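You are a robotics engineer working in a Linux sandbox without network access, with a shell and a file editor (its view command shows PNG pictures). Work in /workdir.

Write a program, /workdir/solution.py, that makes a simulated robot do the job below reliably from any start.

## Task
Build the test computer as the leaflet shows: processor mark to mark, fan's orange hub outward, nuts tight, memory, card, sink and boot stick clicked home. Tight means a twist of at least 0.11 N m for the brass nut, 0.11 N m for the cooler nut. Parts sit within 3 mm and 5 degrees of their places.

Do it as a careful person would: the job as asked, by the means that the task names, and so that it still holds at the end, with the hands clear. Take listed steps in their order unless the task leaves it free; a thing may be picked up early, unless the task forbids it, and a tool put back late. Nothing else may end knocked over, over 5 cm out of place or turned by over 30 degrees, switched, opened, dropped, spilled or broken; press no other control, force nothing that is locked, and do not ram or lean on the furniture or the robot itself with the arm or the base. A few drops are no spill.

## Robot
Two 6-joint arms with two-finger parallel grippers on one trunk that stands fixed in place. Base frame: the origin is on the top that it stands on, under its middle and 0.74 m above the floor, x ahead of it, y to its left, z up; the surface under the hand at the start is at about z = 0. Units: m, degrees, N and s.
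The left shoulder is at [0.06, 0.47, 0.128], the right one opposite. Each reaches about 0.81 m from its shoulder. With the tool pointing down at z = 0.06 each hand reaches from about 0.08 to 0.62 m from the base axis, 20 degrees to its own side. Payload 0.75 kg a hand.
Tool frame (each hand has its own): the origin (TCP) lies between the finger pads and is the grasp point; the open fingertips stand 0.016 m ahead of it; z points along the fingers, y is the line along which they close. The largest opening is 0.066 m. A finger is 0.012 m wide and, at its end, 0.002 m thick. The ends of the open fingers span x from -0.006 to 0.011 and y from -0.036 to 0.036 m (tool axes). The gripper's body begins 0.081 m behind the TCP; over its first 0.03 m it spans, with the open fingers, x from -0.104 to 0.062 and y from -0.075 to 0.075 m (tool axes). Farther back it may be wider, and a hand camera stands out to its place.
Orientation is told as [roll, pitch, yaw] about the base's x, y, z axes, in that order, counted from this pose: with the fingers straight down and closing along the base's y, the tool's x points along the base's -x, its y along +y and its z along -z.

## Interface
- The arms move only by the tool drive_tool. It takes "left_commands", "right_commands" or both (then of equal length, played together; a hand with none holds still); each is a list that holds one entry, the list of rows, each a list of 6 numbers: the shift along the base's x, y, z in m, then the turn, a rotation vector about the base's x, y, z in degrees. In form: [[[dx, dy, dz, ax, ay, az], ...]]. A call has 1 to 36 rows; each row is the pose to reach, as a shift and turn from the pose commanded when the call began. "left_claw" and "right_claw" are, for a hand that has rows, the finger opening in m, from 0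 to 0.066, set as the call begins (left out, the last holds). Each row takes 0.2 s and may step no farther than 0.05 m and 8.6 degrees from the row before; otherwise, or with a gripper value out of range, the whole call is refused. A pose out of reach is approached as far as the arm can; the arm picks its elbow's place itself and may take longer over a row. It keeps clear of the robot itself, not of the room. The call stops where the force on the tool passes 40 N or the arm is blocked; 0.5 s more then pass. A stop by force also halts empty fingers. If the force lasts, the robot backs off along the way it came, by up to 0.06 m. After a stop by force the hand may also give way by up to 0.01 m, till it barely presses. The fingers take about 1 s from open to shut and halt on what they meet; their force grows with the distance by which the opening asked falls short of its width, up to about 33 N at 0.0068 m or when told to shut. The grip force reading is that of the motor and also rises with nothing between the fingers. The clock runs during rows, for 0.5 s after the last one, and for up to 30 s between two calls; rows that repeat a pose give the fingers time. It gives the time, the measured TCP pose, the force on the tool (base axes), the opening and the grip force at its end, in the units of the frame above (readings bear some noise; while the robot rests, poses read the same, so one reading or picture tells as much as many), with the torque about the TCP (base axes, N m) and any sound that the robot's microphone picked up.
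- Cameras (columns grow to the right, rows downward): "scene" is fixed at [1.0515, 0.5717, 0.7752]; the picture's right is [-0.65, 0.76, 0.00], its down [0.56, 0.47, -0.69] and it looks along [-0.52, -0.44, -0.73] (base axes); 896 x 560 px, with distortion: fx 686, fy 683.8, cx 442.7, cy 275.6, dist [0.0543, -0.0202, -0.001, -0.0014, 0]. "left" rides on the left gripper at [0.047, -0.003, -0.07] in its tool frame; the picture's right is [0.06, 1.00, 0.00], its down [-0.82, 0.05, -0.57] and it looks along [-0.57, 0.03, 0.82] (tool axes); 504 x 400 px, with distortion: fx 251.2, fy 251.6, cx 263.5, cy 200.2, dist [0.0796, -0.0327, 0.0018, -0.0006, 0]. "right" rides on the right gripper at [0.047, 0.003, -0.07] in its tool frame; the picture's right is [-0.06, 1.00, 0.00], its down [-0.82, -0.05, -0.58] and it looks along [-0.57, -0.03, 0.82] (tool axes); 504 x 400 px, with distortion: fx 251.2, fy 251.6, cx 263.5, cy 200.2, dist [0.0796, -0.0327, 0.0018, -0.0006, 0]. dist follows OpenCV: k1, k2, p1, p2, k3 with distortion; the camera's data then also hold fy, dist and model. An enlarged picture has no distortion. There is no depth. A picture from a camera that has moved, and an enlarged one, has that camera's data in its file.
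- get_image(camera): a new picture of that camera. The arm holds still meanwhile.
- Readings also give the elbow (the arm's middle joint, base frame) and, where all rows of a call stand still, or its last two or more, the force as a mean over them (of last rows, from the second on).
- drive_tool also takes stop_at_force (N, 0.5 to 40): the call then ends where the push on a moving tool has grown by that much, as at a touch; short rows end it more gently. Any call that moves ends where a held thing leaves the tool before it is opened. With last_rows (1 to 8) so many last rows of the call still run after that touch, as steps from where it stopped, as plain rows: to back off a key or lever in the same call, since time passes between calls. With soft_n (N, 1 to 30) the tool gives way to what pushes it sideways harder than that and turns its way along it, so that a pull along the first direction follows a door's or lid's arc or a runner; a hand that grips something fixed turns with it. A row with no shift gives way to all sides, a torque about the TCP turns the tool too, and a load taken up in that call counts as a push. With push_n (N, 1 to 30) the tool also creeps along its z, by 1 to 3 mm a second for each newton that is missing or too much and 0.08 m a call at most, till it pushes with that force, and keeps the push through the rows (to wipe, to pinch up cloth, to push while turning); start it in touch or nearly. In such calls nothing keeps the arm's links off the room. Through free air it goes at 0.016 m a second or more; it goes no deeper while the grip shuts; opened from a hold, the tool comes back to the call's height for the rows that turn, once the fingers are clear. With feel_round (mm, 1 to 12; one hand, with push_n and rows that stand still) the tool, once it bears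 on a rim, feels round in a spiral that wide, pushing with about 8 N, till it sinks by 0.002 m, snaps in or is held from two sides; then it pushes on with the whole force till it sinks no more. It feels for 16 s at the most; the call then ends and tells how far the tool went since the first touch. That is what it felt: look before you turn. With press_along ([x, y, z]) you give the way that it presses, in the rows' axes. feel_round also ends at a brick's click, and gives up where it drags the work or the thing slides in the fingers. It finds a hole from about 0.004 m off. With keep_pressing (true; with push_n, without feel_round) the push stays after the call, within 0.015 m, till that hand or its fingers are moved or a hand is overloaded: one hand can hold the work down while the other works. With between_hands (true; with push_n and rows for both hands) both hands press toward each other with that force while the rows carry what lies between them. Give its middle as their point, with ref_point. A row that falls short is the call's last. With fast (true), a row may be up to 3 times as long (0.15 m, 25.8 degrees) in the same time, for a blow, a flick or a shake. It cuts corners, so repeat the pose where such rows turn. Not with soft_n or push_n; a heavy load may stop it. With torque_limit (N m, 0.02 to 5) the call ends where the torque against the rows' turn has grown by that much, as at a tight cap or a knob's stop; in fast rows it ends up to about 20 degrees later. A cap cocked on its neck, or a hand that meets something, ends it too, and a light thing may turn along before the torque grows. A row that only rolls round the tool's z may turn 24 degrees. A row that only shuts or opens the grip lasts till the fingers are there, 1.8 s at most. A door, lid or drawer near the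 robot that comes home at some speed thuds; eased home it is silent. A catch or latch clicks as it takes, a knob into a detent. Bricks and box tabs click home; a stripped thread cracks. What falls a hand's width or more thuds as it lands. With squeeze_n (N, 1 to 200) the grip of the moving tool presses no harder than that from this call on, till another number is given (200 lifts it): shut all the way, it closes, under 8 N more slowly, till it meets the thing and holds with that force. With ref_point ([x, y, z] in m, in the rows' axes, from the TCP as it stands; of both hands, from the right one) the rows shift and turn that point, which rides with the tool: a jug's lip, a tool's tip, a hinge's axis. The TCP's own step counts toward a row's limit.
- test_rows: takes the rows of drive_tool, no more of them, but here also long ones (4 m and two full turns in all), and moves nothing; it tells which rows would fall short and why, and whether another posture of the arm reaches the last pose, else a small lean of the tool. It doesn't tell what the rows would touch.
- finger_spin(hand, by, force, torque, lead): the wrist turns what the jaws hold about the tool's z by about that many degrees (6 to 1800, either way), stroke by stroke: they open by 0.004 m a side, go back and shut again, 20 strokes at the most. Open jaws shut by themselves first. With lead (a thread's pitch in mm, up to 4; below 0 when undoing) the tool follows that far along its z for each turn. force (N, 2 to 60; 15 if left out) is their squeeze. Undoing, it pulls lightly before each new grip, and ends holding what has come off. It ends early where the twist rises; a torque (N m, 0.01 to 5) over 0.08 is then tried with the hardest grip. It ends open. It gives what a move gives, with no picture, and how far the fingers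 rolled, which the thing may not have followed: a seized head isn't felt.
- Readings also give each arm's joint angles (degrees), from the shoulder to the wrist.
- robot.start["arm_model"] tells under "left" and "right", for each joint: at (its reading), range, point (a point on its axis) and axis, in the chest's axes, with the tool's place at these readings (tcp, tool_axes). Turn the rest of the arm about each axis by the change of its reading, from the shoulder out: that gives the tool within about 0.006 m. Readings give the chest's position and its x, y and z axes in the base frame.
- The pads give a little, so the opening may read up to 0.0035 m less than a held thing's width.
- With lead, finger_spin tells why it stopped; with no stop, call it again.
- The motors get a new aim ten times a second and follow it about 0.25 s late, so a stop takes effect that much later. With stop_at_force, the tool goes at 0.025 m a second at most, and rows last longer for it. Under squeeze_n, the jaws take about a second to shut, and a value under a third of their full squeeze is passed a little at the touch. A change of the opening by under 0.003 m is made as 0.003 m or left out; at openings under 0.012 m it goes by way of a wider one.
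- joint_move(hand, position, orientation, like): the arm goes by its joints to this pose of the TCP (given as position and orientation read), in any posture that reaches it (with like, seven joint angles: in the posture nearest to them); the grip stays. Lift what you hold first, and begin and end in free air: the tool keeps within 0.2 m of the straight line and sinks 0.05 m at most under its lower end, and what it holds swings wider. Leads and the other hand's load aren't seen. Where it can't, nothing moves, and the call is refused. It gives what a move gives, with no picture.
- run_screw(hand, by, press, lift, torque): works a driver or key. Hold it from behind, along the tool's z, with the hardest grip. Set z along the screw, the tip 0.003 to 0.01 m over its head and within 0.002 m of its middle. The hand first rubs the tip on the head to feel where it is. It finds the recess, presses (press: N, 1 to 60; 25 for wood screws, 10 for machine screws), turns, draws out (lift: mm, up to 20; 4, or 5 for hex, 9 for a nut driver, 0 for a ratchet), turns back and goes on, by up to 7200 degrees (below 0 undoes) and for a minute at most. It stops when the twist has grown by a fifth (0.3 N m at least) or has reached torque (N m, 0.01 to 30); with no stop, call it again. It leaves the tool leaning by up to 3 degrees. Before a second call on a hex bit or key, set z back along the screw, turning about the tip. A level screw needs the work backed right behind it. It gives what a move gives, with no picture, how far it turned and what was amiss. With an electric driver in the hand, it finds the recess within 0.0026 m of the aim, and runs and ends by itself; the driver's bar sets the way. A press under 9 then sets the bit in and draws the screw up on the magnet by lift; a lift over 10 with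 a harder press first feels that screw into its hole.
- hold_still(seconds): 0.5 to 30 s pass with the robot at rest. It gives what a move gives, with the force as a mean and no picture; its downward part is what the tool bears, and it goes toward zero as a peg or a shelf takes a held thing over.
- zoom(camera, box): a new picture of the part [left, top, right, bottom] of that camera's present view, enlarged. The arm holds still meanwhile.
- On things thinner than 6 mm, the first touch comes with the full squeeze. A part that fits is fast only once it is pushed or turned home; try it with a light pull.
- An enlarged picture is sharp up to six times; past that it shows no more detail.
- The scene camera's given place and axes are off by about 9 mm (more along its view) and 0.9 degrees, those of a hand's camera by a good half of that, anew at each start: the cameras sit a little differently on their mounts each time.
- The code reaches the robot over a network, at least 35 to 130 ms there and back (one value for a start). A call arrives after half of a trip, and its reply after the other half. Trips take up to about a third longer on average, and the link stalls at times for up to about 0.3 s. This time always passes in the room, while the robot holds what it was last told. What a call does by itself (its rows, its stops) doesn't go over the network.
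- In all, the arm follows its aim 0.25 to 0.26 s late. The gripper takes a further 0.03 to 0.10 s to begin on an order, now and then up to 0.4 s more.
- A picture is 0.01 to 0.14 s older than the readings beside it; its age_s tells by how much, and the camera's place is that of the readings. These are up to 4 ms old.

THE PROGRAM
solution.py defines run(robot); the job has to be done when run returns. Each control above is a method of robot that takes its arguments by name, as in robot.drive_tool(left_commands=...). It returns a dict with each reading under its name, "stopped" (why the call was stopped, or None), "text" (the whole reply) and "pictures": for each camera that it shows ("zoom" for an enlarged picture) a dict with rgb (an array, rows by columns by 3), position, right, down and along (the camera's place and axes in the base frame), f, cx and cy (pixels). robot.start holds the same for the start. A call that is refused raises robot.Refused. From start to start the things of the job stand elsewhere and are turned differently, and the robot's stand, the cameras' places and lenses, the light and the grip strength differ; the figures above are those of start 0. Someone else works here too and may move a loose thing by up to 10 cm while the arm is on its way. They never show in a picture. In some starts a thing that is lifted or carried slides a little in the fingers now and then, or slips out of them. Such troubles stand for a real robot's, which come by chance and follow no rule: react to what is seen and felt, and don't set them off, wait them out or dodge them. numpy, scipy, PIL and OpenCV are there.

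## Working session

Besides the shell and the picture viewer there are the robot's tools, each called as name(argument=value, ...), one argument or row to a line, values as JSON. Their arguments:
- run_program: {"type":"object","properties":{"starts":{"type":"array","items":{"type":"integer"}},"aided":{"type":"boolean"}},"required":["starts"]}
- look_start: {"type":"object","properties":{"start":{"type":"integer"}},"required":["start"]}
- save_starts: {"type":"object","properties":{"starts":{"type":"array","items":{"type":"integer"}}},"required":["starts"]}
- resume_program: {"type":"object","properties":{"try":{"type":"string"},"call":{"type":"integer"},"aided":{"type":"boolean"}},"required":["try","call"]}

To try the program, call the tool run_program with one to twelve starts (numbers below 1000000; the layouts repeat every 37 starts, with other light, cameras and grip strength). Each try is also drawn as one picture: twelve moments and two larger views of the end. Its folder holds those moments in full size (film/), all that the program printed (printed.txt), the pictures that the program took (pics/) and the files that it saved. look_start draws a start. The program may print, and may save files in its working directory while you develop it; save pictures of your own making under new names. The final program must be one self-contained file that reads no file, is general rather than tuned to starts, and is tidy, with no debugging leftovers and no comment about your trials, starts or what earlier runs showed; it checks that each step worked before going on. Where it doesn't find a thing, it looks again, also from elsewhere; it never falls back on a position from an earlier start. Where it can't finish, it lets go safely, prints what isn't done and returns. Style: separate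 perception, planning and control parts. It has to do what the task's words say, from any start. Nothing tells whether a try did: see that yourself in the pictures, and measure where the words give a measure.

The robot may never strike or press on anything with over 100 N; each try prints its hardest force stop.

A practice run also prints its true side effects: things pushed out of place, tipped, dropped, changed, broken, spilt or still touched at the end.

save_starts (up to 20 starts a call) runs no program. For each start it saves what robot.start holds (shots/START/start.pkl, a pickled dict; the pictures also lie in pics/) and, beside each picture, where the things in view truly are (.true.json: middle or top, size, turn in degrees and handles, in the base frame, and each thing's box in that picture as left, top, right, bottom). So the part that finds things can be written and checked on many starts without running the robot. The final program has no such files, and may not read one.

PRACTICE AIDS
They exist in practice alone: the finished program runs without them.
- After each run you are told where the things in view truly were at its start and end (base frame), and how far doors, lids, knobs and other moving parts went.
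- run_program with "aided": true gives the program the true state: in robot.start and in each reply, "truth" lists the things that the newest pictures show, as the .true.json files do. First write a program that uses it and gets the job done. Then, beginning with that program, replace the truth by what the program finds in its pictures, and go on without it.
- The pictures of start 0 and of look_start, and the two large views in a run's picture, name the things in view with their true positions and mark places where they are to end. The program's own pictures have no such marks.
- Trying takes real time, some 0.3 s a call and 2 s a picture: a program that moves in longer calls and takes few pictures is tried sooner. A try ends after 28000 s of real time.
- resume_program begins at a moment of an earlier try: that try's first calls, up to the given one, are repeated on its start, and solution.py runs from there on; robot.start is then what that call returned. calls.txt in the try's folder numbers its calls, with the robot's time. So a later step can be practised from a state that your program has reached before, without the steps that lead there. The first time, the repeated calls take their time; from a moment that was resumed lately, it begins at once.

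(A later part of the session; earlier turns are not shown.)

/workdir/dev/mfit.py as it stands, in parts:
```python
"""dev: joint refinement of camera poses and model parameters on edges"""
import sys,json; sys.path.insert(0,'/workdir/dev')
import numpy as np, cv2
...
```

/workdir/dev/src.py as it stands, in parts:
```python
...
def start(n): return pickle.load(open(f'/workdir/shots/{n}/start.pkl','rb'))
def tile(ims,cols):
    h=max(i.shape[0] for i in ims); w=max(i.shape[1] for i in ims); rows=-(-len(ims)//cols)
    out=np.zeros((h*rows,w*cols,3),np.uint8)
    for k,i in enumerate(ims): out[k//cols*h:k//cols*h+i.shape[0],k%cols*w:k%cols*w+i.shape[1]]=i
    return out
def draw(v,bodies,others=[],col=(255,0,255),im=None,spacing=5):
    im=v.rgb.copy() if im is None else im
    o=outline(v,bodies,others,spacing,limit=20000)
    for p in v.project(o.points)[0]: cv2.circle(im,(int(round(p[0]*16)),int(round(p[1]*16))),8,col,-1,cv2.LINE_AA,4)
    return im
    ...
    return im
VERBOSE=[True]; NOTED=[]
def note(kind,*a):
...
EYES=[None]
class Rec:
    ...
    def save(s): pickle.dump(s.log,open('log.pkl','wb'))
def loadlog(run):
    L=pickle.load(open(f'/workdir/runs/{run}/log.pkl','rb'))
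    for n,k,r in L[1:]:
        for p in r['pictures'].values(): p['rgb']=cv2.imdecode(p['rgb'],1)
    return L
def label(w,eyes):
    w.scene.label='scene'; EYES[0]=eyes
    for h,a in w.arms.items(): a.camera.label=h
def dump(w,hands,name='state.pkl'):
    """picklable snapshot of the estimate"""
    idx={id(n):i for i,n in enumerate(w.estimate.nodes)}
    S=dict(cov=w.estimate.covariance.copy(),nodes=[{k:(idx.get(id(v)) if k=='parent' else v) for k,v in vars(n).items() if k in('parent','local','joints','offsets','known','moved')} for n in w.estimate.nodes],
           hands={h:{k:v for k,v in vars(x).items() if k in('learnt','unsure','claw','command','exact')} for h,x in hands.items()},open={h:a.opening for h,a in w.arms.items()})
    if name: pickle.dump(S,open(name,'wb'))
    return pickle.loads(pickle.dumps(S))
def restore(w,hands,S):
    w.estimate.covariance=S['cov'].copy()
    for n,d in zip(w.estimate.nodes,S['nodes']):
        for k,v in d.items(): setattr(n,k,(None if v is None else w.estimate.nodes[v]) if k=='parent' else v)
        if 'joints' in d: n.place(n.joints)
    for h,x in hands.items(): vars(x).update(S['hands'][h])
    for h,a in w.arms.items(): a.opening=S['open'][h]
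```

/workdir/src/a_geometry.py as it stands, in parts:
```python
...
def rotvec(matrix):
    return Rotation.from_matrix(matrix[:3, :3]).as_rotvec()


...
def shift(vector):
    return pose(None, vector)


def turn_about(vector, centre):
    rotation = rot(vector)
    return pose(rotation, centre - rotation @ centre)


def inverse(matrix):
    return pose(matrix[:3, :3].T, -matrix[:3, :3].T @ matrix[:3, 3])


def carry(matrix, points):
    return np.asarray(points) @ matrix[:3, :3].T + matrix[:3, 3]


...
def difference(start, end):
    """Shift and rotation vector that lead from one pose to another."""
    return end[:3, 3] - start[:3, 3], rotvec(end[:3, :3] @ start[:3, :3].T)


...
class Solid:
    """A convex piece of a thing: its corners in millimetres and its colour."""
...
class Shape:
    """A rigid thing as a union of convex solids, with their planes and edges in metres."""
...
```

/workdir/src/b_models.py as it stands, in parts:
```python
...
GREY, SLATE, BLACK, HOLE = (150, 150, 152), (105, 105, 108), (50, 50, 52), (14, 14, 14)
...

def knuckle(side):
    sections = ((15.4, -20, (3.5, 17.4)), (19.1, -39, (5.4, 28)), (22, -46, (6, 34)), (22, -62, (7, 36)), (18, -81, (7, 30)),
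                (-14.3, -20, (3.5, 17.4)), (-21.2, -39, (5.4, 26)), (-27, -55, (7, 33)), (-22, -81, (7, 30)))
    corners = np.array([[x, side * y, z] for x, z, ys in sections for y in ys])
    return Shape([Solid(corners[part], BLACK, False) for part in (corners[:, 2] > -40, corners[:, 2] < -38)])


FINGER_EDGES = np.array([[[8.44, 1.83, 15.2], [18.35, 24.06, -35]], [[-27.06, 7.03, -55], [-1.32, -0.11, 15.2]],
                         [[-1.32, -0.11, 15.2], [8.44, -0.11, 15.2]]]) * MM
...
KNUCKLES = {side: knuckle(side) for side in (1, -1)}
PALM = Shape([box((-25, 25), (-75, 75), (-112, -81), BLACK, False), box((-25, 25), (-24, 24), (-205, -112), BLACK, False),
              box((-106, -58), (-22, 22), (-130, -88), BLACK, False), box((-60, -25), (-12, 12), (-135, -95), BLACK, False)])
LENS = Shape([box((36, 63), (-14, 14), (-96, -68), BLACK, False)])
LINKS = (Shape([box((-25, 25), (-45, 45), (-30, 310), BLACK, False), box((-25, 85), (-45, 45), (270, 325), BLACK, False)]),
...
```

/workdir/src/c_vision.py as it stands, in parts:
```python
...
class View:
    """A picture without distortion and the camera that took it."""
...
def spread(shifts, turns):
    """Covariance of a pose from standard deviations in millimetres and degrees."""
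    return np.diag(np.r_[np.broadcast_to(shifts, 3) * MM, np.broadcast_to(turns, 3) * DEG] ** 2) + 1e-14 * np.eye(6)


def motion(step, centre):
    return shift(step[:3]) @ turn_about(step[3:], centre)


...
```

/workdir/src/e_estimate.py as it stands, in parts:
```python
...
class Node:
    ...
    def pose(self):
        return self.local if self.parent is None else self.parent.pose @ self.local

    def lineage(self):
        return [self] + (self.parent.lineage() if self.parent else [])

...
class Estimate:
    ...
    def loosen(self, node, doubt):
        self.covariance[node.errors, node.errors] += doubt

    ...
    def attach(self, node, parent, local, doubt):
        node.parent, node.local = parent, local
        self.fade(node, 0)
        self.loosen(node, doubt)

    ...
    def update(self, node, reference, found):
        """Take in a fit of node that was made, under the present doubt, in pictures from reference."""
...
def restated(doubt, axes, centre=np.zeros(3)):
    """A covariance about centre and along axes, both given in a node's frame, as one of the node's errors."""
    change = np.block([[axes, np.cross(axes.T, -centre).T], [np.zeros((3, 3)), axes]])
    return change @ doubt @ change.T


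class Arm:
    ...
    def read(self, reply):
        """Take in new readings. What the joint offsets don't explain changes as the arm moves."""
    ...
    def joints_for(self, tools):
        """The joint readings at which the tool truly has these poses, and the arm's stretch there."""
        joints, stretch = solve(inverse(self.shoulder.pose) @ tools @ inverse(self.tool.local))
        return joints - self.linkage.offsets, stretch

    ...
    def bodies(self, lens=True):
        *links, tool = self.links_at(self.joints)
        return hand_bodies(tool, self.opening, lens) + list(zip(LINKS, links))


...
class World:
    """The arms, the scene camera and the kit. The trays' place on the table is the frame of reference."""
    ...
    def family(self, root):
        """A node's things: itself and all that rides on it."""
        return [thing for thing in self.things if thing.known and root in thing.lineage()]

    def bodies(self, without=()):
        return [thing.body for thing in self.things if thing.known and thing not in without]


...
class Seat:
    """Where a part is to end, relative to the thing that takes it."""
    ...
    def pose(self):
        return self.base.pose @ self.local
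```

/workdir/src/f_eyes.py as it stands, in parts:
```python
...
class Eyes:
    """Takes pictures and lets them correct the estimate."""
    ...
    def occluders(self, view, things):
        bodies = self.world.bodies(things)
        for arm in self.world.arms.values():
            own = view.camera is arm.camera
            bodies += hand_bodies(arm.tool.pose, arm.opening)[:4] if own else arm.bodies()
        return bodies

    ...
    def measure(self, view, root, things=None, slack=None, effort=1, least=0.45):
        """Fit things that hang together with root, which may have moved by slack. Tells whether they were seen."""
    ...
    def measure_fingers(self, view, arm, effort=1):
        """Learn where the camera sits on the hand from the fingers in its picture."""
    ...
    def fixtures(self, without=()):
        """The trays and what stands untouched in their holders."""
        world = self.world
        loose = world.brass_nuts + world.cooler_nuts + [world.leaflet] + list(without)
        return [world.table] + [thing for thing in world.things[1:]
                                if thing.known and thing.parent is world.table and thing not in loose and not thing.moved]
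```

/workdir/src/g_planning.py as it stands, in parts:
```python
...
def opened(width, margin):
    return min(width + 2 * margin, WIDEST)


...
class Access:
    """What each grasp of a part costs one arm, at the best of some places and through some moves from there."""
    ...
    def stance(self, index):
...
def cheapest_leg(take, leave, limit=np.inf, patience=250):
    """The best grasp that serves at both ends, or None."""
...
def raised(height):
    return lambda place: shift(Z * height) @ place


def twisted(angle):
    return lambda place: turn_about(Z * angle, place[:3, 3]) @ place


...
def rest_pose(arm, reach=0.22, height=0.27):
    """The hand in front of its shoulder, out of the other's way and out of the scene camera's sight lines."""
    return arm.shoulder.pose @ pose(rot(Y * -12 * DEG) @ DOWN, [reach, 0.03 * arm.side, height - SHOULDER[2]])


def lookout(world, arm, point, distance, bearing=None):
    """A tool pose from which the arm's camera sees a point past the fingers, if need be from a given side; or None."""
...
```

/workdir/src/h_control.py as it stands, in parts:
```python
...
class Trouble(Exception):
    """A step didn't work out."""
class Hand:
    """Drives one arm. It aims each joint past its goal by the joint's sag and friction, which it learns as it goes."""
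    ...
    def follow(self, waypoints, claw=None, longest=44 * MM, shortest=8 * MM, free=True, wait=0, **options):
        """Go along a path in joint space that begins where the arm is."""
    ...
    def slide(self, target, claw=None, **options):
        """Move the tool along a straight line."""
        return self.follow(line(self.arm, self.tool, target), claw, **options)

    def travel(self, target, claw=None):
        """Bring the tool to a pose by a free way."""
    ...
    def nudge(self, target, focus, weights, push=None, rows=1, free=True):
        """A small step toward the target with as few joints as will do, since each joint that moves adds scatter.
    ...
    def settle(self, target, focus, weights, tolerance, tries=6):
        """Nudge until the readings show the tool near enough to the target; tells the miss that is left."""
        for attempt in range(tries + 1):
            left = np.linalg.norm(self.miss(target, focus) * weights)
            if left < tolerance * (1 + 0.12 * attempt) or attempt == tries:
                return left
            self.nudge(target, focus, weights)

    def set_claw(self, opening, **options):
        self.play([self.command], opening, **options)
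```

View /workdir/pics/hull.png

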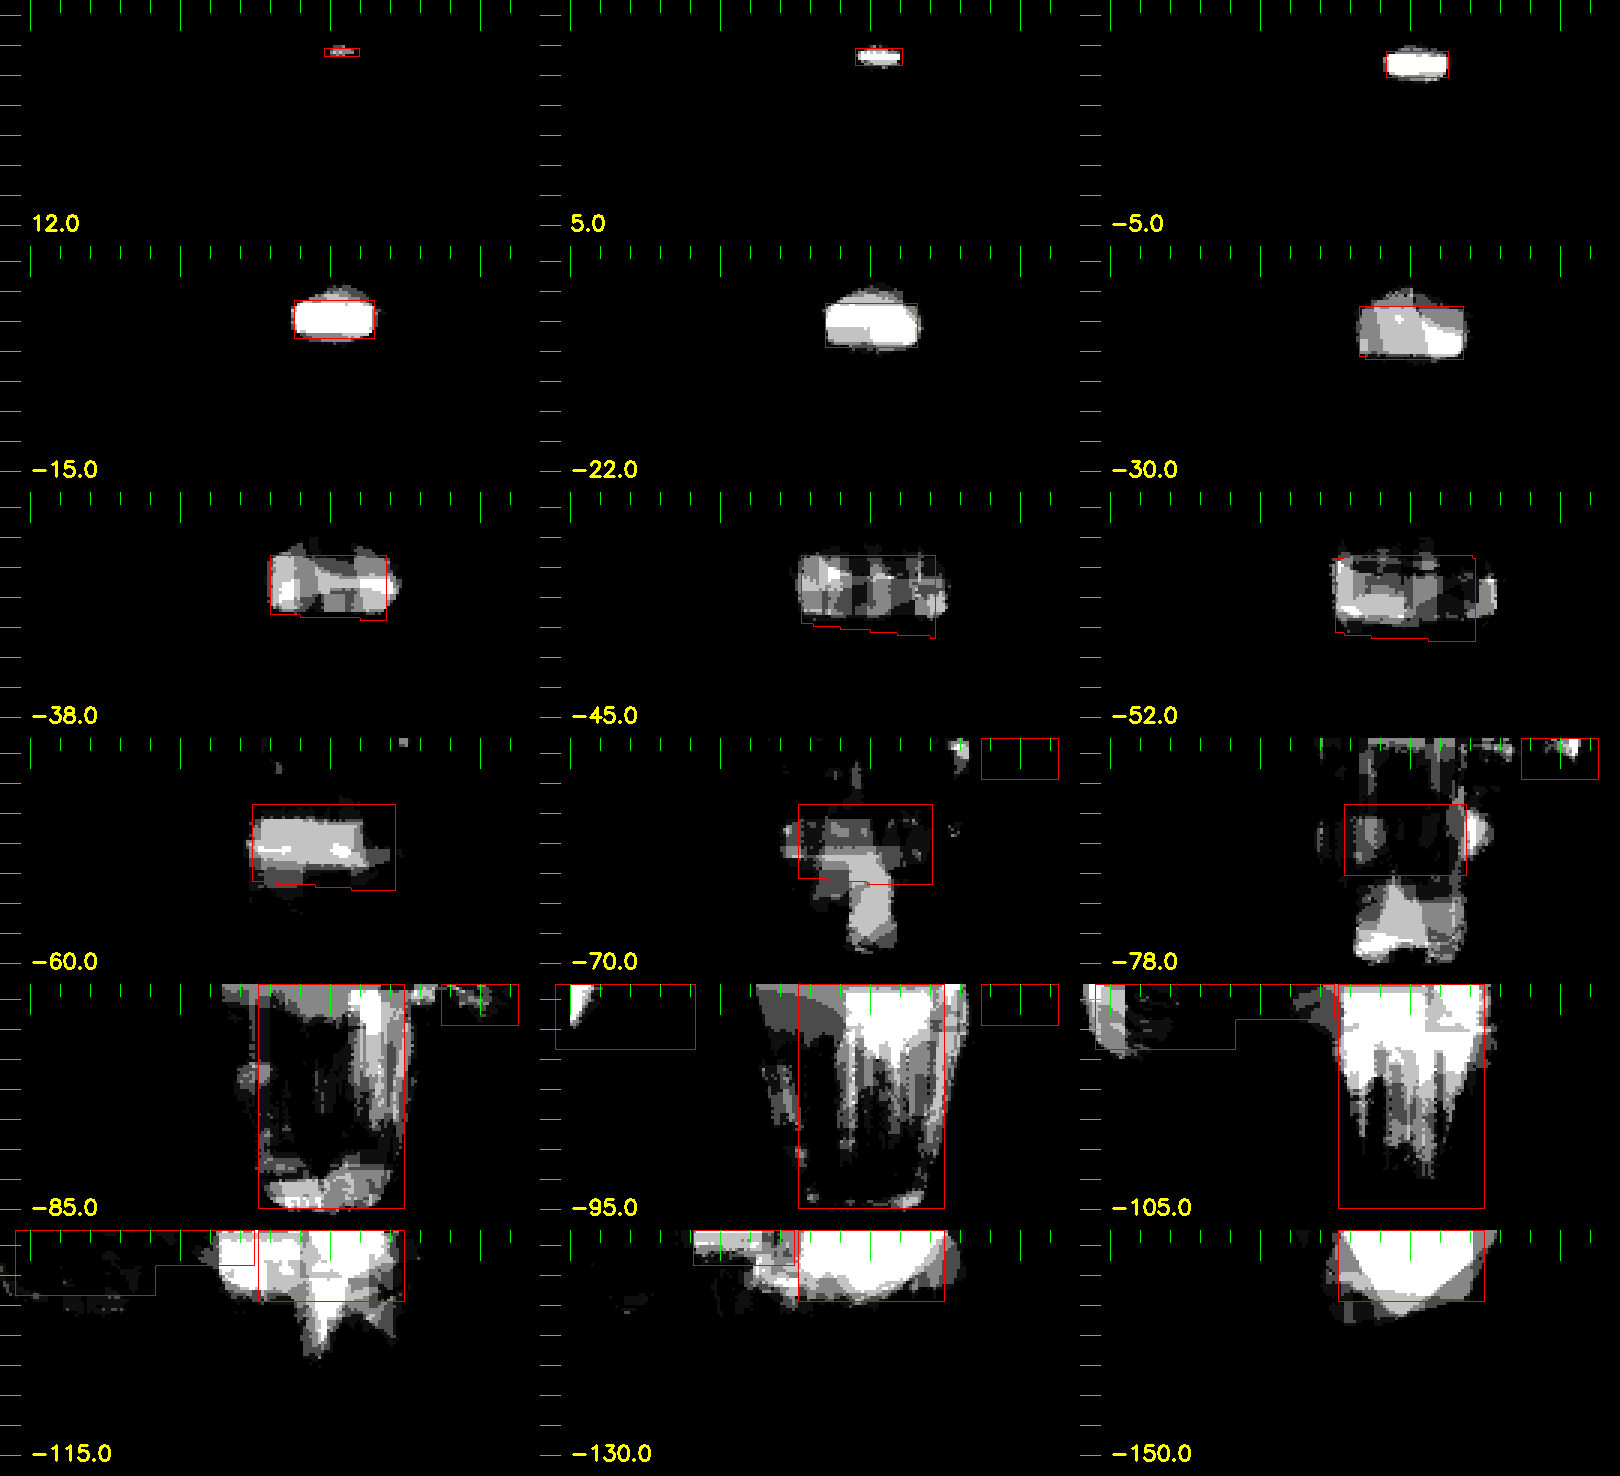

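```bash
cd /workdir
python3 - <<'E'
import re
p='/workdir/src/b_models.py'; s=open(p).read()
a=s.index('def knuckle'); b=s.index('FINGER_EDGES')
s=s[:a]+'''def knuckle(side):
    sections = ((-20, (-14.3, 16), (3.5, 17.4)), (-41, (-22, 24), (5.5, 27)), (-54, (-27, 27), (7, 28)),
                (-81, (-22, 22), (7, 30)))
    solids = [box(xs, side * np.array(ys), (z,), None).corners for z, xs, ys in sections]
    return Shape([Solid(np.concatenate(part), BLACK, False) for part in (solids[:2], solids[1:])])


'''+s[b:]
s=s.replace('''PALM = Shape([box((-25, 25), (-75, 75), (-112, -81), BLACK, False), box((-25, 25), (-24, 24), (-205, -112), BLACK, False),
              box((-106, -58), (-22, 22), (-130, -88), BLACK, False), box((-60, -25), (-12, 12), (-135, -95), BLACK, False)])
LENS = Shape([box((36, 63), (-14, 14), (-96, -68), BLACK, False)])''','''PALM = Shape([box((-21, 21), (-75, 75), (-107, -81), BLACK, False), box((-30, 29), (-26, 26), (-205, -81), BLACK, False),
              box((-106, -58), (-22, 22), (-130, -88), BLACK, False), box((-60, -25), (-12, 12), (-135, -95), BLACK, False)])
LENS = Shape([box((37, 62), (-13, 13), (-92, -68), BLACK, False)])''')
open(p,'w').write(s)
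E
for i in $(seq 0 19); do python3 - <<E
import json
t=json.load(open('/workdir/shots/$i/pics/000_scene.true.json'))
t=t if isinstance(t,list) else t.get('things',t)
print($i,[ (x.get('middle') or x.get('top'))[:2] for x in t if x['name']=='test frame'],end='; ')
E
done; echo; ./py - <<'E'
from src import *
L=loadlog('010_start0'); print(L[5][2]['text']); print(L[5][2].keys())
E
```

```text
2.13 times; it has an f, cx and cy of its own
dict_keys(['stopped', 'text', '2.13 times; it has an f, cx and cy of its own', 'pictures'])Traceback (most recent call last):
  File "<stdin>", line 4, in <module>
TypeError: 'NoneType' object is not subscriptable
Traceback (most recent call last):
  File "<stdin>", line 4, in <module>
TypeError: 'NoneType' object is not subscriptable
Traceback (most recent call last):
  File "<stdin>", line 4, in <module>
TypeError: 'NoneType' object is not subscriptable
Traceback (most recent call last):
  File "<stdin>", line 4, in <module>
TypeError: 'NoneType' object is not subscriptable
Traceback (most recent call last):
  File "<stdin>", line 4, in <module>
TypeError: 'NoneType' object is not subscriptable
Traceback (most recent call last):
  File "<stdin>", line 4, in <module>
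TypeError: 'NoneType' object is not subscriptable
Traceback (most recent call last):
  File "<stdin>", line 4, in <module>
TypeError: 'NoneType' object is not subscriptable
Traceback (most recent call last):
  File "<stdin>", line 4, in <module>
TypeError: 'NoneType' object is not subscriptable
Traceback (most recent call last):
  File "<stdin>", line 4, in <module>
TypeError: 'NoneType' object is not subscriptable
Traceback (most recent call last):
  File "<stdin>", line 4, in <module>
TypeError: 'NoneType' object is not subscriptable
Traceback (most recent call last):
  File "<stdin>", line 4, in <module>
TypeError: 'NoneType' object is not subscriptable
Traceback (most recent call last):
  File "<stdin>", line 4, in <module>
TypeError: 'NoneType' object is not subscriptable
Traceback (most recent call last):
  File "<stdin>", line 4, in <module>
TypeError: 'NoneType' object is not subscriptable
Traceback (most recent call last):
  File "<stdin>", line 4, in <module>
TypeError: 'NoneType' object is not subscriptable
Traceback (most recent call last):
  File "<stdin>", line 4, in <module>
TypeError: 'NoneType' object is not subscriptable
Traceback (most recent call last):
  File "<stdin>", line 4, in <module>
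TypeError: 'NoneType' object is not subscriptable
Traceback (most recent call last):
  File "<stdin>", line 4, in <module>
TypeError: 'NoneType' object is not subscriptable
Traceback (most recent call last):
  File "<stdin>", line 4, in <module>
TypeError: 'NoneType' object is not subscriptable
Traceback (most recent call last):
  File "<stdin>", line 4, in <module>
TypeError: 'NoneType' object is not subscriptable
Traceback (most recent call last):
  File "<stdin>", line 4, in <module>
TypeError: 'NoneType' object is not subscriptable
```

```bash
cd /workdir; head -c 900 shots/1/pics/000_scene.true.json; echo; grep -n "def " dev/lib.py
```

```text
{"time_s": 0.0, "things": [{"name": "test frame", "centre": [0.45, -0.06, 0.074], "size": [0.33, 0.21, 0.147], "yaw": 90.0, "tilt": 0, "foot_top_z": [0.0, 0.147], "box": [357, 182, 543, 332]}, {"name": "main board", "centre": [0.517, -0.38, 0.035], "size": [0.229, 0.191, 0.033], "yaw": 90.0, "tilt": 0, "foot_top_z": [0.018, 0.051], "box": [293, 120, 418, 196]}, {"name": "coin cell", "centre": [0.597, 0.352, 0.014], "size": [0.02, 0.003, 0.02], "yaw": 90.0, "tilt": 0, "foot_top_z": [0.004, 0.024], "box": [449, 475, 458, 493]}, {"name": "test processor", "centre": [0.533, 0.175, 0.014], "size": [0.038, 0.038, 0.005], "yaw": 90.0, "tilt": 0, "foot_top_z": [0.012, 0.017], "box": [431, 347, 466, 373]}, {"name": "contact frame", "centre": [0.457, 0.18, 0.015], "size": [0.056, 0.056, 0.007], "yaw": 90.0, "tilt": 0, "foot_top_z": [0.012, 0.019], "box": [473, 326, 514, 368]}, {"name": "tower cool
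4:def load_pic(path):
7:    def __init__(s,p):
13:    def proj(s,P):
16:    def ray(s,uv):
19:    def back(s,uv,z):
21:def rectify(c,x0,x1,y0,y1,z,res=0.2,grid=10):
35:def save(im,name): Image.fromarray(im).save(f'/workdir/pics/{name}.png')
```

```bash
cd /workdir; cat >> src/f_eyes.py <<'E'

    def surroundings(self, base, part):
        """The things that give a part's place its bearings, and the node that carries them all."""
        if base is self.world.table:
            return base, self.fixtures([part])
        root = self.world.board if self.world.board in base.lineage() else self.world.frame
        return root, [thing for thing in self.world.family(root) if thing is not part]

    def inspect(self, camera, part, base, slack=None, places=(), effort=1):
        """One picture of a part, of other places for it and of what is round them. Tells what of it was seen."""
        corners = np.concatenate([carry(place, part.shape.corners) for place in (part.pose, *places)])
        view = self.view(camera, np.concatenate([corners + 0.025 * way for way in (X, -X, Y, -Y)]))
        placed = base is not None and self.measure(view, *self.surroundings(base, part))
        return placed, self.measure(view, part, slack=slack, effort=effort)
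E
cat > src/i_skills.py <<'E'
# ======================================================================================
# Control: taking, setting in, pressing and screwing
# ======================================================================================

TAKING, LEAVING = 4 * MM, 2.5 * MM
GRIPPED = spread((0.7, 0.4, 0.7), (1.2, 2.0, 1.2))
SLIPPED = spread((0.4, 0.1, 0.4), (0.3, 1.0, 0.3))
JOSTLED = spread((0.5, 0.5, 0.05), (0.02, 0.02, 0.2))


def weights_for(kind, height=1.0):
    """How much the shifts and turns of a part's foot matter as it is set in."""
    half = (kind.shape.high - kind.shape.low) / 2
    return np.array([1, 1, height, 0.02, 0.02, 0.008 if len(kind.alike) > 4 else half[:2].max()])


class Skills:
    def __init__(self, robot, world, eyes):
        self.world, self.eyes, self.estimate = world, eyes, world.estimate
        self.hands = {arm: Hand(robot, world, arm) for arm in world.arms.values()}

    def in_hand(self, part, doubt):
        """A covariance given at the pads and in the tool's axes, as one of a held part's errors."""
        tool = inverse(part.local)
        return restated(doubt, tool[:3, :3], carry(tool, PAD))

    def grip(self, hand, part, stance):
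        """Shut the fingers on a part. They centre it and square it."""
        hand.set_claw(0)
        note("grip", part.name, round(hand.arm.opening / MM, 1), stance.width / MM, hand.reply[hand.name + "_grip_force"])
        if not -5 * MM < hand.arm.opening - stance.width < 2 * MM:
            raise Trouble(f"the fingers missed the {part.name}")
        off = inverse(hand.tool) @ part.pose @ stance.grasp
        step = np.r_[carry(off, PAD) - PAD, rotvec(off)] * [1, 0, 1, 0, 1, 0]
        local = motion(step, PAD) @ inverse(stance.grasp)
        self.estimate.attach(part, hand.arm.tool, local, spread(0, 0))
        self.estimate.loosen(part, self.in_hand(part, GRIPPED))
        part.moved = True

    def pick(self, part, stance):
        hand = self.hands[stance.arm]
        top = carry(part.pose, part.shape.corners)[:, 2].max()
        rise = min(max(top - carry(stance.tool, PAD)[2], 0), 0.025) + 0.016
        hand.travel(raised(rise)(stance.tool), opened(stance.width, TAKING))
        if not self.eyes.inspect(hand.name, part, part.parent, self.world.RESTING)[1]:
            raise Trouble(f"the {part.name} isn't where it was")
        target = part.pose @ stance.grasp
        hand.slide(raised(2 * MM)(target))
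        left = hand.settle(target, carry(target, PAD), np.array([1, 1, 1, 0.02, 0.02, 0.02]), 0.7 * MM, 4)
        note("at grasp", left / MM, hand.force)
        self.grip(hand, part, stance)
        hand.slide(raised(0.035)(hand.tool))
        note("lifted", hand.force, hand.torque, hand.arm.opening / MM)
        if not self.eyes.inspect(hand.name, part, None, effort=2)[1]:
            raise Trouble(f"the {part.name} isn't in the hand as it should be")

    def height(self, part, seat):
        return part.pose[2, 3] - seat.pose[2, 3]

    def tool_over(self, part, seat, height, offset=np.zeros(3)):
        return shift(Z * height + offset) @ seat.pose @ inverse(part.local)

    def sight(self, hand, part, seat):
        """Look from the hand and from the scene camera how a held part stands to its seat."""
        self.estimate.loosen(self.world.frame, JOSTLED)
        self.estimate.loosen(part, self.in_hand(part, SLIPPED))
        seen = np.array([self.eyes.inspect(camera, part, seat.base, places=[seat.pose]) for camera in (hand.name, "scene")])
        note("sight", seen.ravel(), np.round(np.r_[difference(seat.pose, part.pose)] / np.repeat([MM, DEG], 3), 2))
        return seen.any(axis=0).all()

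    def set_in(self, hand, part, seat):
        kind = part.kind
        entry = kind.depth * MM
        hand.travel(self.tool_over(part, seat, entry + 14 * MM))
        self.sight(hand, part, seat)
        hand.slide(self.tool_over(part, seat, entry + 3 * MM))
        self.sight(hand, part, seat)
        for attempt in range(4):
            focus = seat.pose[:3, 3] + Z * entry
            left = hand.settle(self.tool_over(part, seat, entry + 1.5 * MM), focus, weights_for(kind, 0.4), 0.4 * MM)
            for aim in (-1, -3):
                hand.nudge(self.tool_over(part, seat, entry + aim * MM), focus, weights_for(kind, 0.6), free=False)
                note("enter", round(left / MM, 2), aim, np.round(np.r_[difference(seat.pose, part.pose)] / np.repeat([MM, DEG], 3), 2), hand.force)
            if self.height(part, seat) < entry - 1.2 * MM:
                break
            hand.slide(self.tool_over(part, seat, entry + 3 * MM))
            self.sight(hand, part, seat)
        bottom = kind.let_go * MM
        if self.height(part, seat) > bottom + 4 * MM:
            hand.slide(self.tool_over(part, seat, bottom + 2 * MM), free=False, longest=8 * MM, shortest=4 * MM)
        for push in (3, 8):
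            hand.nudge(self.tool_over(part, seat, bottom), part.pose[:3, 3], weights_for(kind), -Z * push, free=False)
            note("seat", push, np.round(np.r_[difference(seat.pose, part.pose)] / np.repeat([MM, DEG], 3), 2), hand.force)
        self.sight(hand, part, seat)

    def release(self, hand, part, base, width):
        hand.nudge(hand.tool, hand.tool[:3, 3], np.array([1, 1, 1, 0.05, 0.05, 0.05]), free=False)
        hand.set_claw(opened(width, LEAVING))
        self.estimate.attach(part, base, inverse(base.pose) @ part.pose, spread(1, 1.5))
        hand.slide(raised(0.03)(hand.tool))
E
python3 - <<'E'
p='/workdir/dev/src.py'; s=open(p).read()
a=s.index('VERBOSE='); b=s.index('def loadlog')
s=s[:a]+'''NOTED=[]; EYES=[None]; OUT=[sys.stdout]; REC=[None]
def log(*a): print(*([f'[{REC[0].n} {REC[0].t:.0f}]'] if REC[0] else []),*[np.round(x,2) if isinstance(x,(float,np.floating)) else x for x in a],file=OUT[0],flush=True)
def note(kind,*a):
    """dev log: writes a line and, for fits, keeps an overlay"""
    if kind in('measure','fingers'):
        v,root,things,F,seen=a; cam=getattr(v.camera,'label','?'); k=len(NOTED); NOTED.append(1)
        log(f'   #{k} {cam} {getattr(root,"name","fingers")}: {"ok" if seen else "NO"} s={F.support:.2f} n={F.count} z={F.surprise:.1f}',np.round(F.step[:3]/MM,1),np.round(F.step[3:]/DEG,1))
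        if things and REC[0]:
            keep=v.pose; v.pose=inverse(F.change)@keep
            im=draw(v,[t.body for t in things],[(s,inverse(F.change)@T) for s,T in EYES[0].occluders(v,things)],spacing=6); v.pose=keep
            cv2.imwrite(f'ov/{k:03d}.jpg',im[...,::-1],[1,85])
    else: log(kind,*a)
class Rec:
    def __init__(s,robot):
        s.r=robot; s.start=robot.start; s.Refused=robot.Refused; s.n=0; s.t=robot.start['t']; REC[0]=s; OUT[0]=open('log.txt','w'); os.makedirs('ov',exist_ok=True)
        s.f=open('log.pkl','wb'); pickle.dump(('start',{},robot.start),s.f); s.snap=None
    def __getattr__(s,n):
        def f(**k):
            S=s.snap() if s.snap and n=='zoom' else None
            r=getattr(s.r,n)(**k); s.n+=1; s.t=r.get('t',s.t); rr=dict(r); rr['pictures']={c:{**p,'rgb':cv2.imencode('.jpg',p['rgb'],[1,95])[1]} for c,p in (r.get('pictures') or {}).items()}; rr['snap']=S
            pickle.dump((n,k,rr),s.f); s.f.flush()
            if r.get('stopped'): log('   STOPPED',r['stopped'])
            extra=[l for l in r['text'].split('\\n') if not l.startswith(('t:','left_','right_','chest','left joints','right joints'))]
            if extra and n not in('zoom','get_image'): log('   TEXT',' | '.join(extra)[:300])
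            return r
        return f
def loadlog(run,decode=True):
    L=[]
    with open(f'/workdir/runs/{run}/log.pkl','rb') as f:
        try:
            while 1: L.append(pickle.load(f))
        except EOFError: pass
    if len(L)==1: L=L[0]
    for n,k,r in L[1:]:
        for p in r['pictures'].values():
            if decode: p['rgb']=cv2.imdecode(p['rgb'],1)
    return L
def ovs(run,ks,cols=3,name='ov'):
    ims=[cv2.imread(f'/workdir/runs/{run}/ov/{k:03d}.jpg')[...,::-1] for k in ks]
    ims=[np.ascontiguousarray(i[:,130:-130] if i.shape[1]>600 else cv2.resize(i,(636,500),interpolation=cv2.INTER_CUBIC)) for i in ims]
    for i,k in zip(ims,ks): cv2.putText(i,str(k),(5,20),0,.7,(255,255,0),2)
    save(tile(ims,cols),name)
'''+s[s.index('def label'):]
s=s.replace("S=dict(cov=w.estimate.covariance.copy(),","S=dict(cov=w.estimate.covariance.copy(),")
s=s.replace("hands={h:{k:v for k,v in vars(x).items() if k in('learnt','unsure','claw','command','exact')} for h,x in hands.items()}","hands={x.name:{k:v for k,v in vars(x).items() if k in('learnt','unsure','claw','command','exact')} for x in hands.values()}")
s=s.replace("for h,x in hands.items(): vars(x).update(S['hands'][h])","for x in hands.values(): vars(x).update(S['hands'][x.name])")
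s+='''
def from_truth(w,n):
    """dev only: put scattered parts where the saved truth has them"""
    T=json.load(open(f'/workdir/shots/{n%37}/pics/000_scene.true.json'))['things']; F=next(t for t in T if t['name']=='test frame')
    lay=inverse(at(F['centre'][0]*1e3,F['centre'][1]*1e3,0,F['yaw']-90))
    for nm,parts in(('cooler fan',[w.fan]),('tower cooler',[w.cooler]),('chipset sink',[w.sink]),('brass nut',w.brass_nuts),('cooler nut',w.cooler_nuts)):
        for t,p in zip([t for t in T if t['name']==nm],parts):
            P=lay@at(t['centre'][0]*1e3,t['centre'][1]*1e3,t['foot_top_z'][0]*1e3,0 if 'nut' in nm else t['yaw']-90)
            if np.linalg.norm(P[:2,3]-p.local[:2,3])>.008 and nm!='tower cooler' or np.linalg.norm(P[:2,3]-p.local[:2,3])>.02: p.local=P; p.moved=True; w.estimate.loosen(p,spread((1.5,1.5,.3),(.3,.3,1)))
'''
open(p,'w').write(s)
E
cat > solution.py <<'E'
import sys,os,traceback; sys.path.insert(0,'/workdir/dev')
from src import *
def run(robot):
    robot=Rec(robot); n=int(os.getcwd().split('start')[-1])
    w=World(robot.start); eyes=Eyes(robot,w); label(w,eyes); K=Skills(robot,w,eyes); robot.snap=lambda:dump(w,K.hands,None)
    P=robot.start['pictures']; from_truth(w,n)
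    eyes.measure(View(P['scene'],w.scene),w.table,eyes.fixtures(),effort=4)
    for h,a in w.arms.items(): eyes.measure_fingers(View(P[h],a.camera),a,2)
    for a,x in K.hands.items(): x.travel(rest_pose(a))
    for ys in ((-480,-150),(150,520)):
        v=eyes.view('scene',box((-290,200),ys,(0,60),None).corners*MM); eyes.measure(v,w.table,eyes.fixtures())
    for a,x in K.hands.items():
        for p,d in (((30,320,0),.3),((60,200,0),.22)):
            x.travel(lookout(w,a,np.array(p)*[1,a.side,1]*MM,d)); v=eyes.view(a.name); eyes.measure_fingers(v,a); eyes.measure(v,w.table,eyes.fixtures(),effort=3)
        x.travel(rest_pose(a))
    F,B=w.frame,w.board
    def direct(arm,th,seat,extra=[]):
        k=th.kind; obs=w.bodies([th]); moves=[raised(k.let_go*MM),raised((k.depth+8)*MM)]+extra
        leg=cheapest_leg(Access(arm,k,[th.pose],[raised(0),raised(.03)],obs,TAKING),Access(arm,k,[seat.pose@s for s in k.alike],moves,obs,LEAVING))
        log('=====',th.name,leg and leg.cost,leg and [np.degrees(np.arccos(-s.tool[2,2])) for s in(leg.take,leg.leave)])
        if not leg: raise Trouble('no leg')
        seat=Seat(seat.base,inverse(seat.base.pose)@leg.leave.place); x=K.hands[arm]
        K.pick(th,leg.take); K.set_in(x,th,seat); return x,leg,seat
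    def done(x,th,seat,leg):
        K.release(x,th,seat.base,leg.take.width)
        for c in(x.name,'scene'): eyes.inspect(c,th,seat.base)
        log('RESULT',th.name,np.r_[difference(seat.pose,th.pose)]/np.repeat([MM,DEG],3))
    Lf,Rt=w.arms['left'],w.arms['right']
    try:
        x,leg,seat=direct(Rt,B,Seat(F,at(0,-42,25.6))); done(x,B,seat,leg); x.travel(rest_pose(Rt))
        th=w.sink; x,leg,seat=direct(Lf,th,Seat(B,at(79,45,1.15)))
        for push in(14,20,26,32):
            x.nudge(K.tool_over(th,seat,0),th.pose[:3,3],weights_for(th.kind),-Z*push,free=False); log('push',push,np.r_[difference(seat.pose,th.pose)]/np.repeat([MM,DEG],3),x.force)
        done(x,th,seat,leg)
    except Trouble as e: log('TROUBLE',e); x=K.hands[Lf]
    try:
        th=w.brass_nuts[1]; th.kind.depth=7
        x,leg,seat=direct(Lf,th,Seat(B,at(82,100,0)),[twisted(-45*DEG),twisted(-90*DEG)])
        for stroke in range(8):
            T0=x.tool; c=th.pose[:3,3]; c[:2]=seat.pose[:2,3]; g=inverse(th.pose)@x.tool; P0=th.pose
            for a in(30,60,90):
                path=Lf.joints_for(np.array([turn_about(Z*-(a-b)*DEG,c)@shift(-Z*.001)@T0 for b in(20,10,0)]))[0]
                x.follow(path,free=False,shortest=.04); log('turn',a,np.r_[difference(P0,th.pose)]/np.repeat([MM,DEG],3),x.force,x.torque)
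            x.set_claw(.021); z=x.tool[2,3]; P1=th.pose
            w.estimate.attach(th,B,inverse(B.pose)@pose(seat.pose[:3,:3],np.r_[seat.pose[:2,3],P1[2,3]]),spread((.3,.3,1),(1,1,.01)))
            T1=th.pose@leg.leave.grasp
            x.follow(Lf.joints_for(np.array([turn_about(Z*-a*DEG,c)@T1 for a in range(80,-1,-10)]))[0],shortest=.04)
            for cam in('left','scene'): eyes.inspect(cam,th,B)
            log('NUT',np.r_[difference(seat.pose,th.pose)]/np.repeat([MM,DEG],3))
            T1=th.pose@leg.leave.grasp; x.settle(T1,c,np.array([1,1,1,.02,.02,.005]),.7*MM,2)
            K.grip(x,th,leg.leave)
        x.set_claw(.025); x.slide(raised(.04)(x.tool))
    except Trouble as e: log('TROUBLE',e)
E
for i in $(seq 0 19); do python3 - <<E
import json
t=json.load(open('/workdir/shots/$i/pics/000_scene.true.json'))['things']
print($i,[x['centre'][:2] for x in t if x['name']=='test frame'][0],end='; ')
E
done
```

```text
0 [0.5, 0.04]; 1 [0.45, -0.06]; 2 [0.4, 0.04]; 3 [0.45, -0.06]; 4 [0.45, -0.06]; 5 [0.45, -0.06]; 6 [0.497, -0.02]; 7 [0.5, -0.01]; 8 [0.45, 0.04]; 9 [0.451, -0.051]; 10 [0.4, -0.06]; 11 [0.446, -0.049]; 12 [0.5, 0.04]; 13 [0.45, -0.06]; 14 [0.45, -0.06]; 15 [0.45, -0.06]; 16 [0.45, -0.06]; 17 [0.45, -0.06]; 18 [0.45, -0.06]; 19 [0.45, -0.06]; 
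```

run_program(
  starts=[2],
)

```text
start 2: the program ran to its end; ended at 228 s after 197 calls; force stops 0; side effects: none; picture: runs/011_start2/film.png
truly, at the start (base frame, m): test frame middle [0.4, 0.04, 0.074], turned 90.0 degrees; main board middle [0.467, -0.28, 0.035], turned 90.0 degrees; coin cell middle [0.547, 0.452, 0.014], turned 90.0 degrees; test processor middle [0.483, 0.275, 0.014], turned 90.0 degrees; contact frame middle [0.407, 0.28, 0.015], turned 90.0 degrees; tower cooler middle [0.31, 0.415, 0.058], turned 90.0 degrees; cooler fan middle [0.208, 0.301, 0.04], turned -110.0 degrees; slim drive middle [0.41, 0.34, 0.054], turned 90.0 degrees; slim drive middle [0.41, 0.38, 0.054], turned 90.0 degrees; brass nut middle [0.584, 0.329, 0.007], turned -36.0 degrees; brass nut middle [0.545, 0.299, 0.011], turned 90.0 degrees; chipset sink middle [0.51, 0.342, 0.013], turned -87.0 degrees; cooler nut middle [0.545, 0.373, 0.011], turned 90.0 degrees; cooler nut middle [0.587, 0.397, 0.007], turned -74.0 degrees; memory stick middle [0.445, 0.421, 0.024], turned 90.0 degrees; memory stick middle [0.445, 0.459, 0.024], turned 90.0 degrees
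truly, at the end (base frame, m): test frame middle [0.399, 0.04, 0.074], turned 90.0 degrees; main board middle [0.4, -0.002, 0.041], turned 90.0 degrees; coin cell middle [0.547, 0.452, 0.014], turned 90.0 degrees; test processor middle [0.483, 0.275, 0.014], turned 90.0 degrees; contact frame middle [0.407, 0.28, 0.015], turned 90.0 degrees; tower cooler middle [0.31, 0.415, 0.058], turned 90.0 degrees; cooler fan middle [0.208, 0.301, 0.04], turned -110.0 degrees; slim drive middle [0.41, 0.34, 0.054], turned 90.0 degrees; slim drive middle [0.41, 0.38, 0.054], turned 90.0 degrees; brass nut middle [0.584, 0.329, 0.007], turned -36.0 degrees; brass nut middle [0.481, 0.099, 0.035], turned 150.0 degrees; chipset sink middle [0.479, 0.043, 0.036], turned 91.0 degrees; cooler nut middle [0.545, 0.373, 0.011], turned 90.0 degrees; cooler nut middle [0.587, 0.397, 0.007], turned -74.0 degrees; memory stick middle [0.445, 0.421, 0.024], turned 90.0 degrees; memory stick middle [0.445, 0.459, 0.024], turned 90.0 degrees
```

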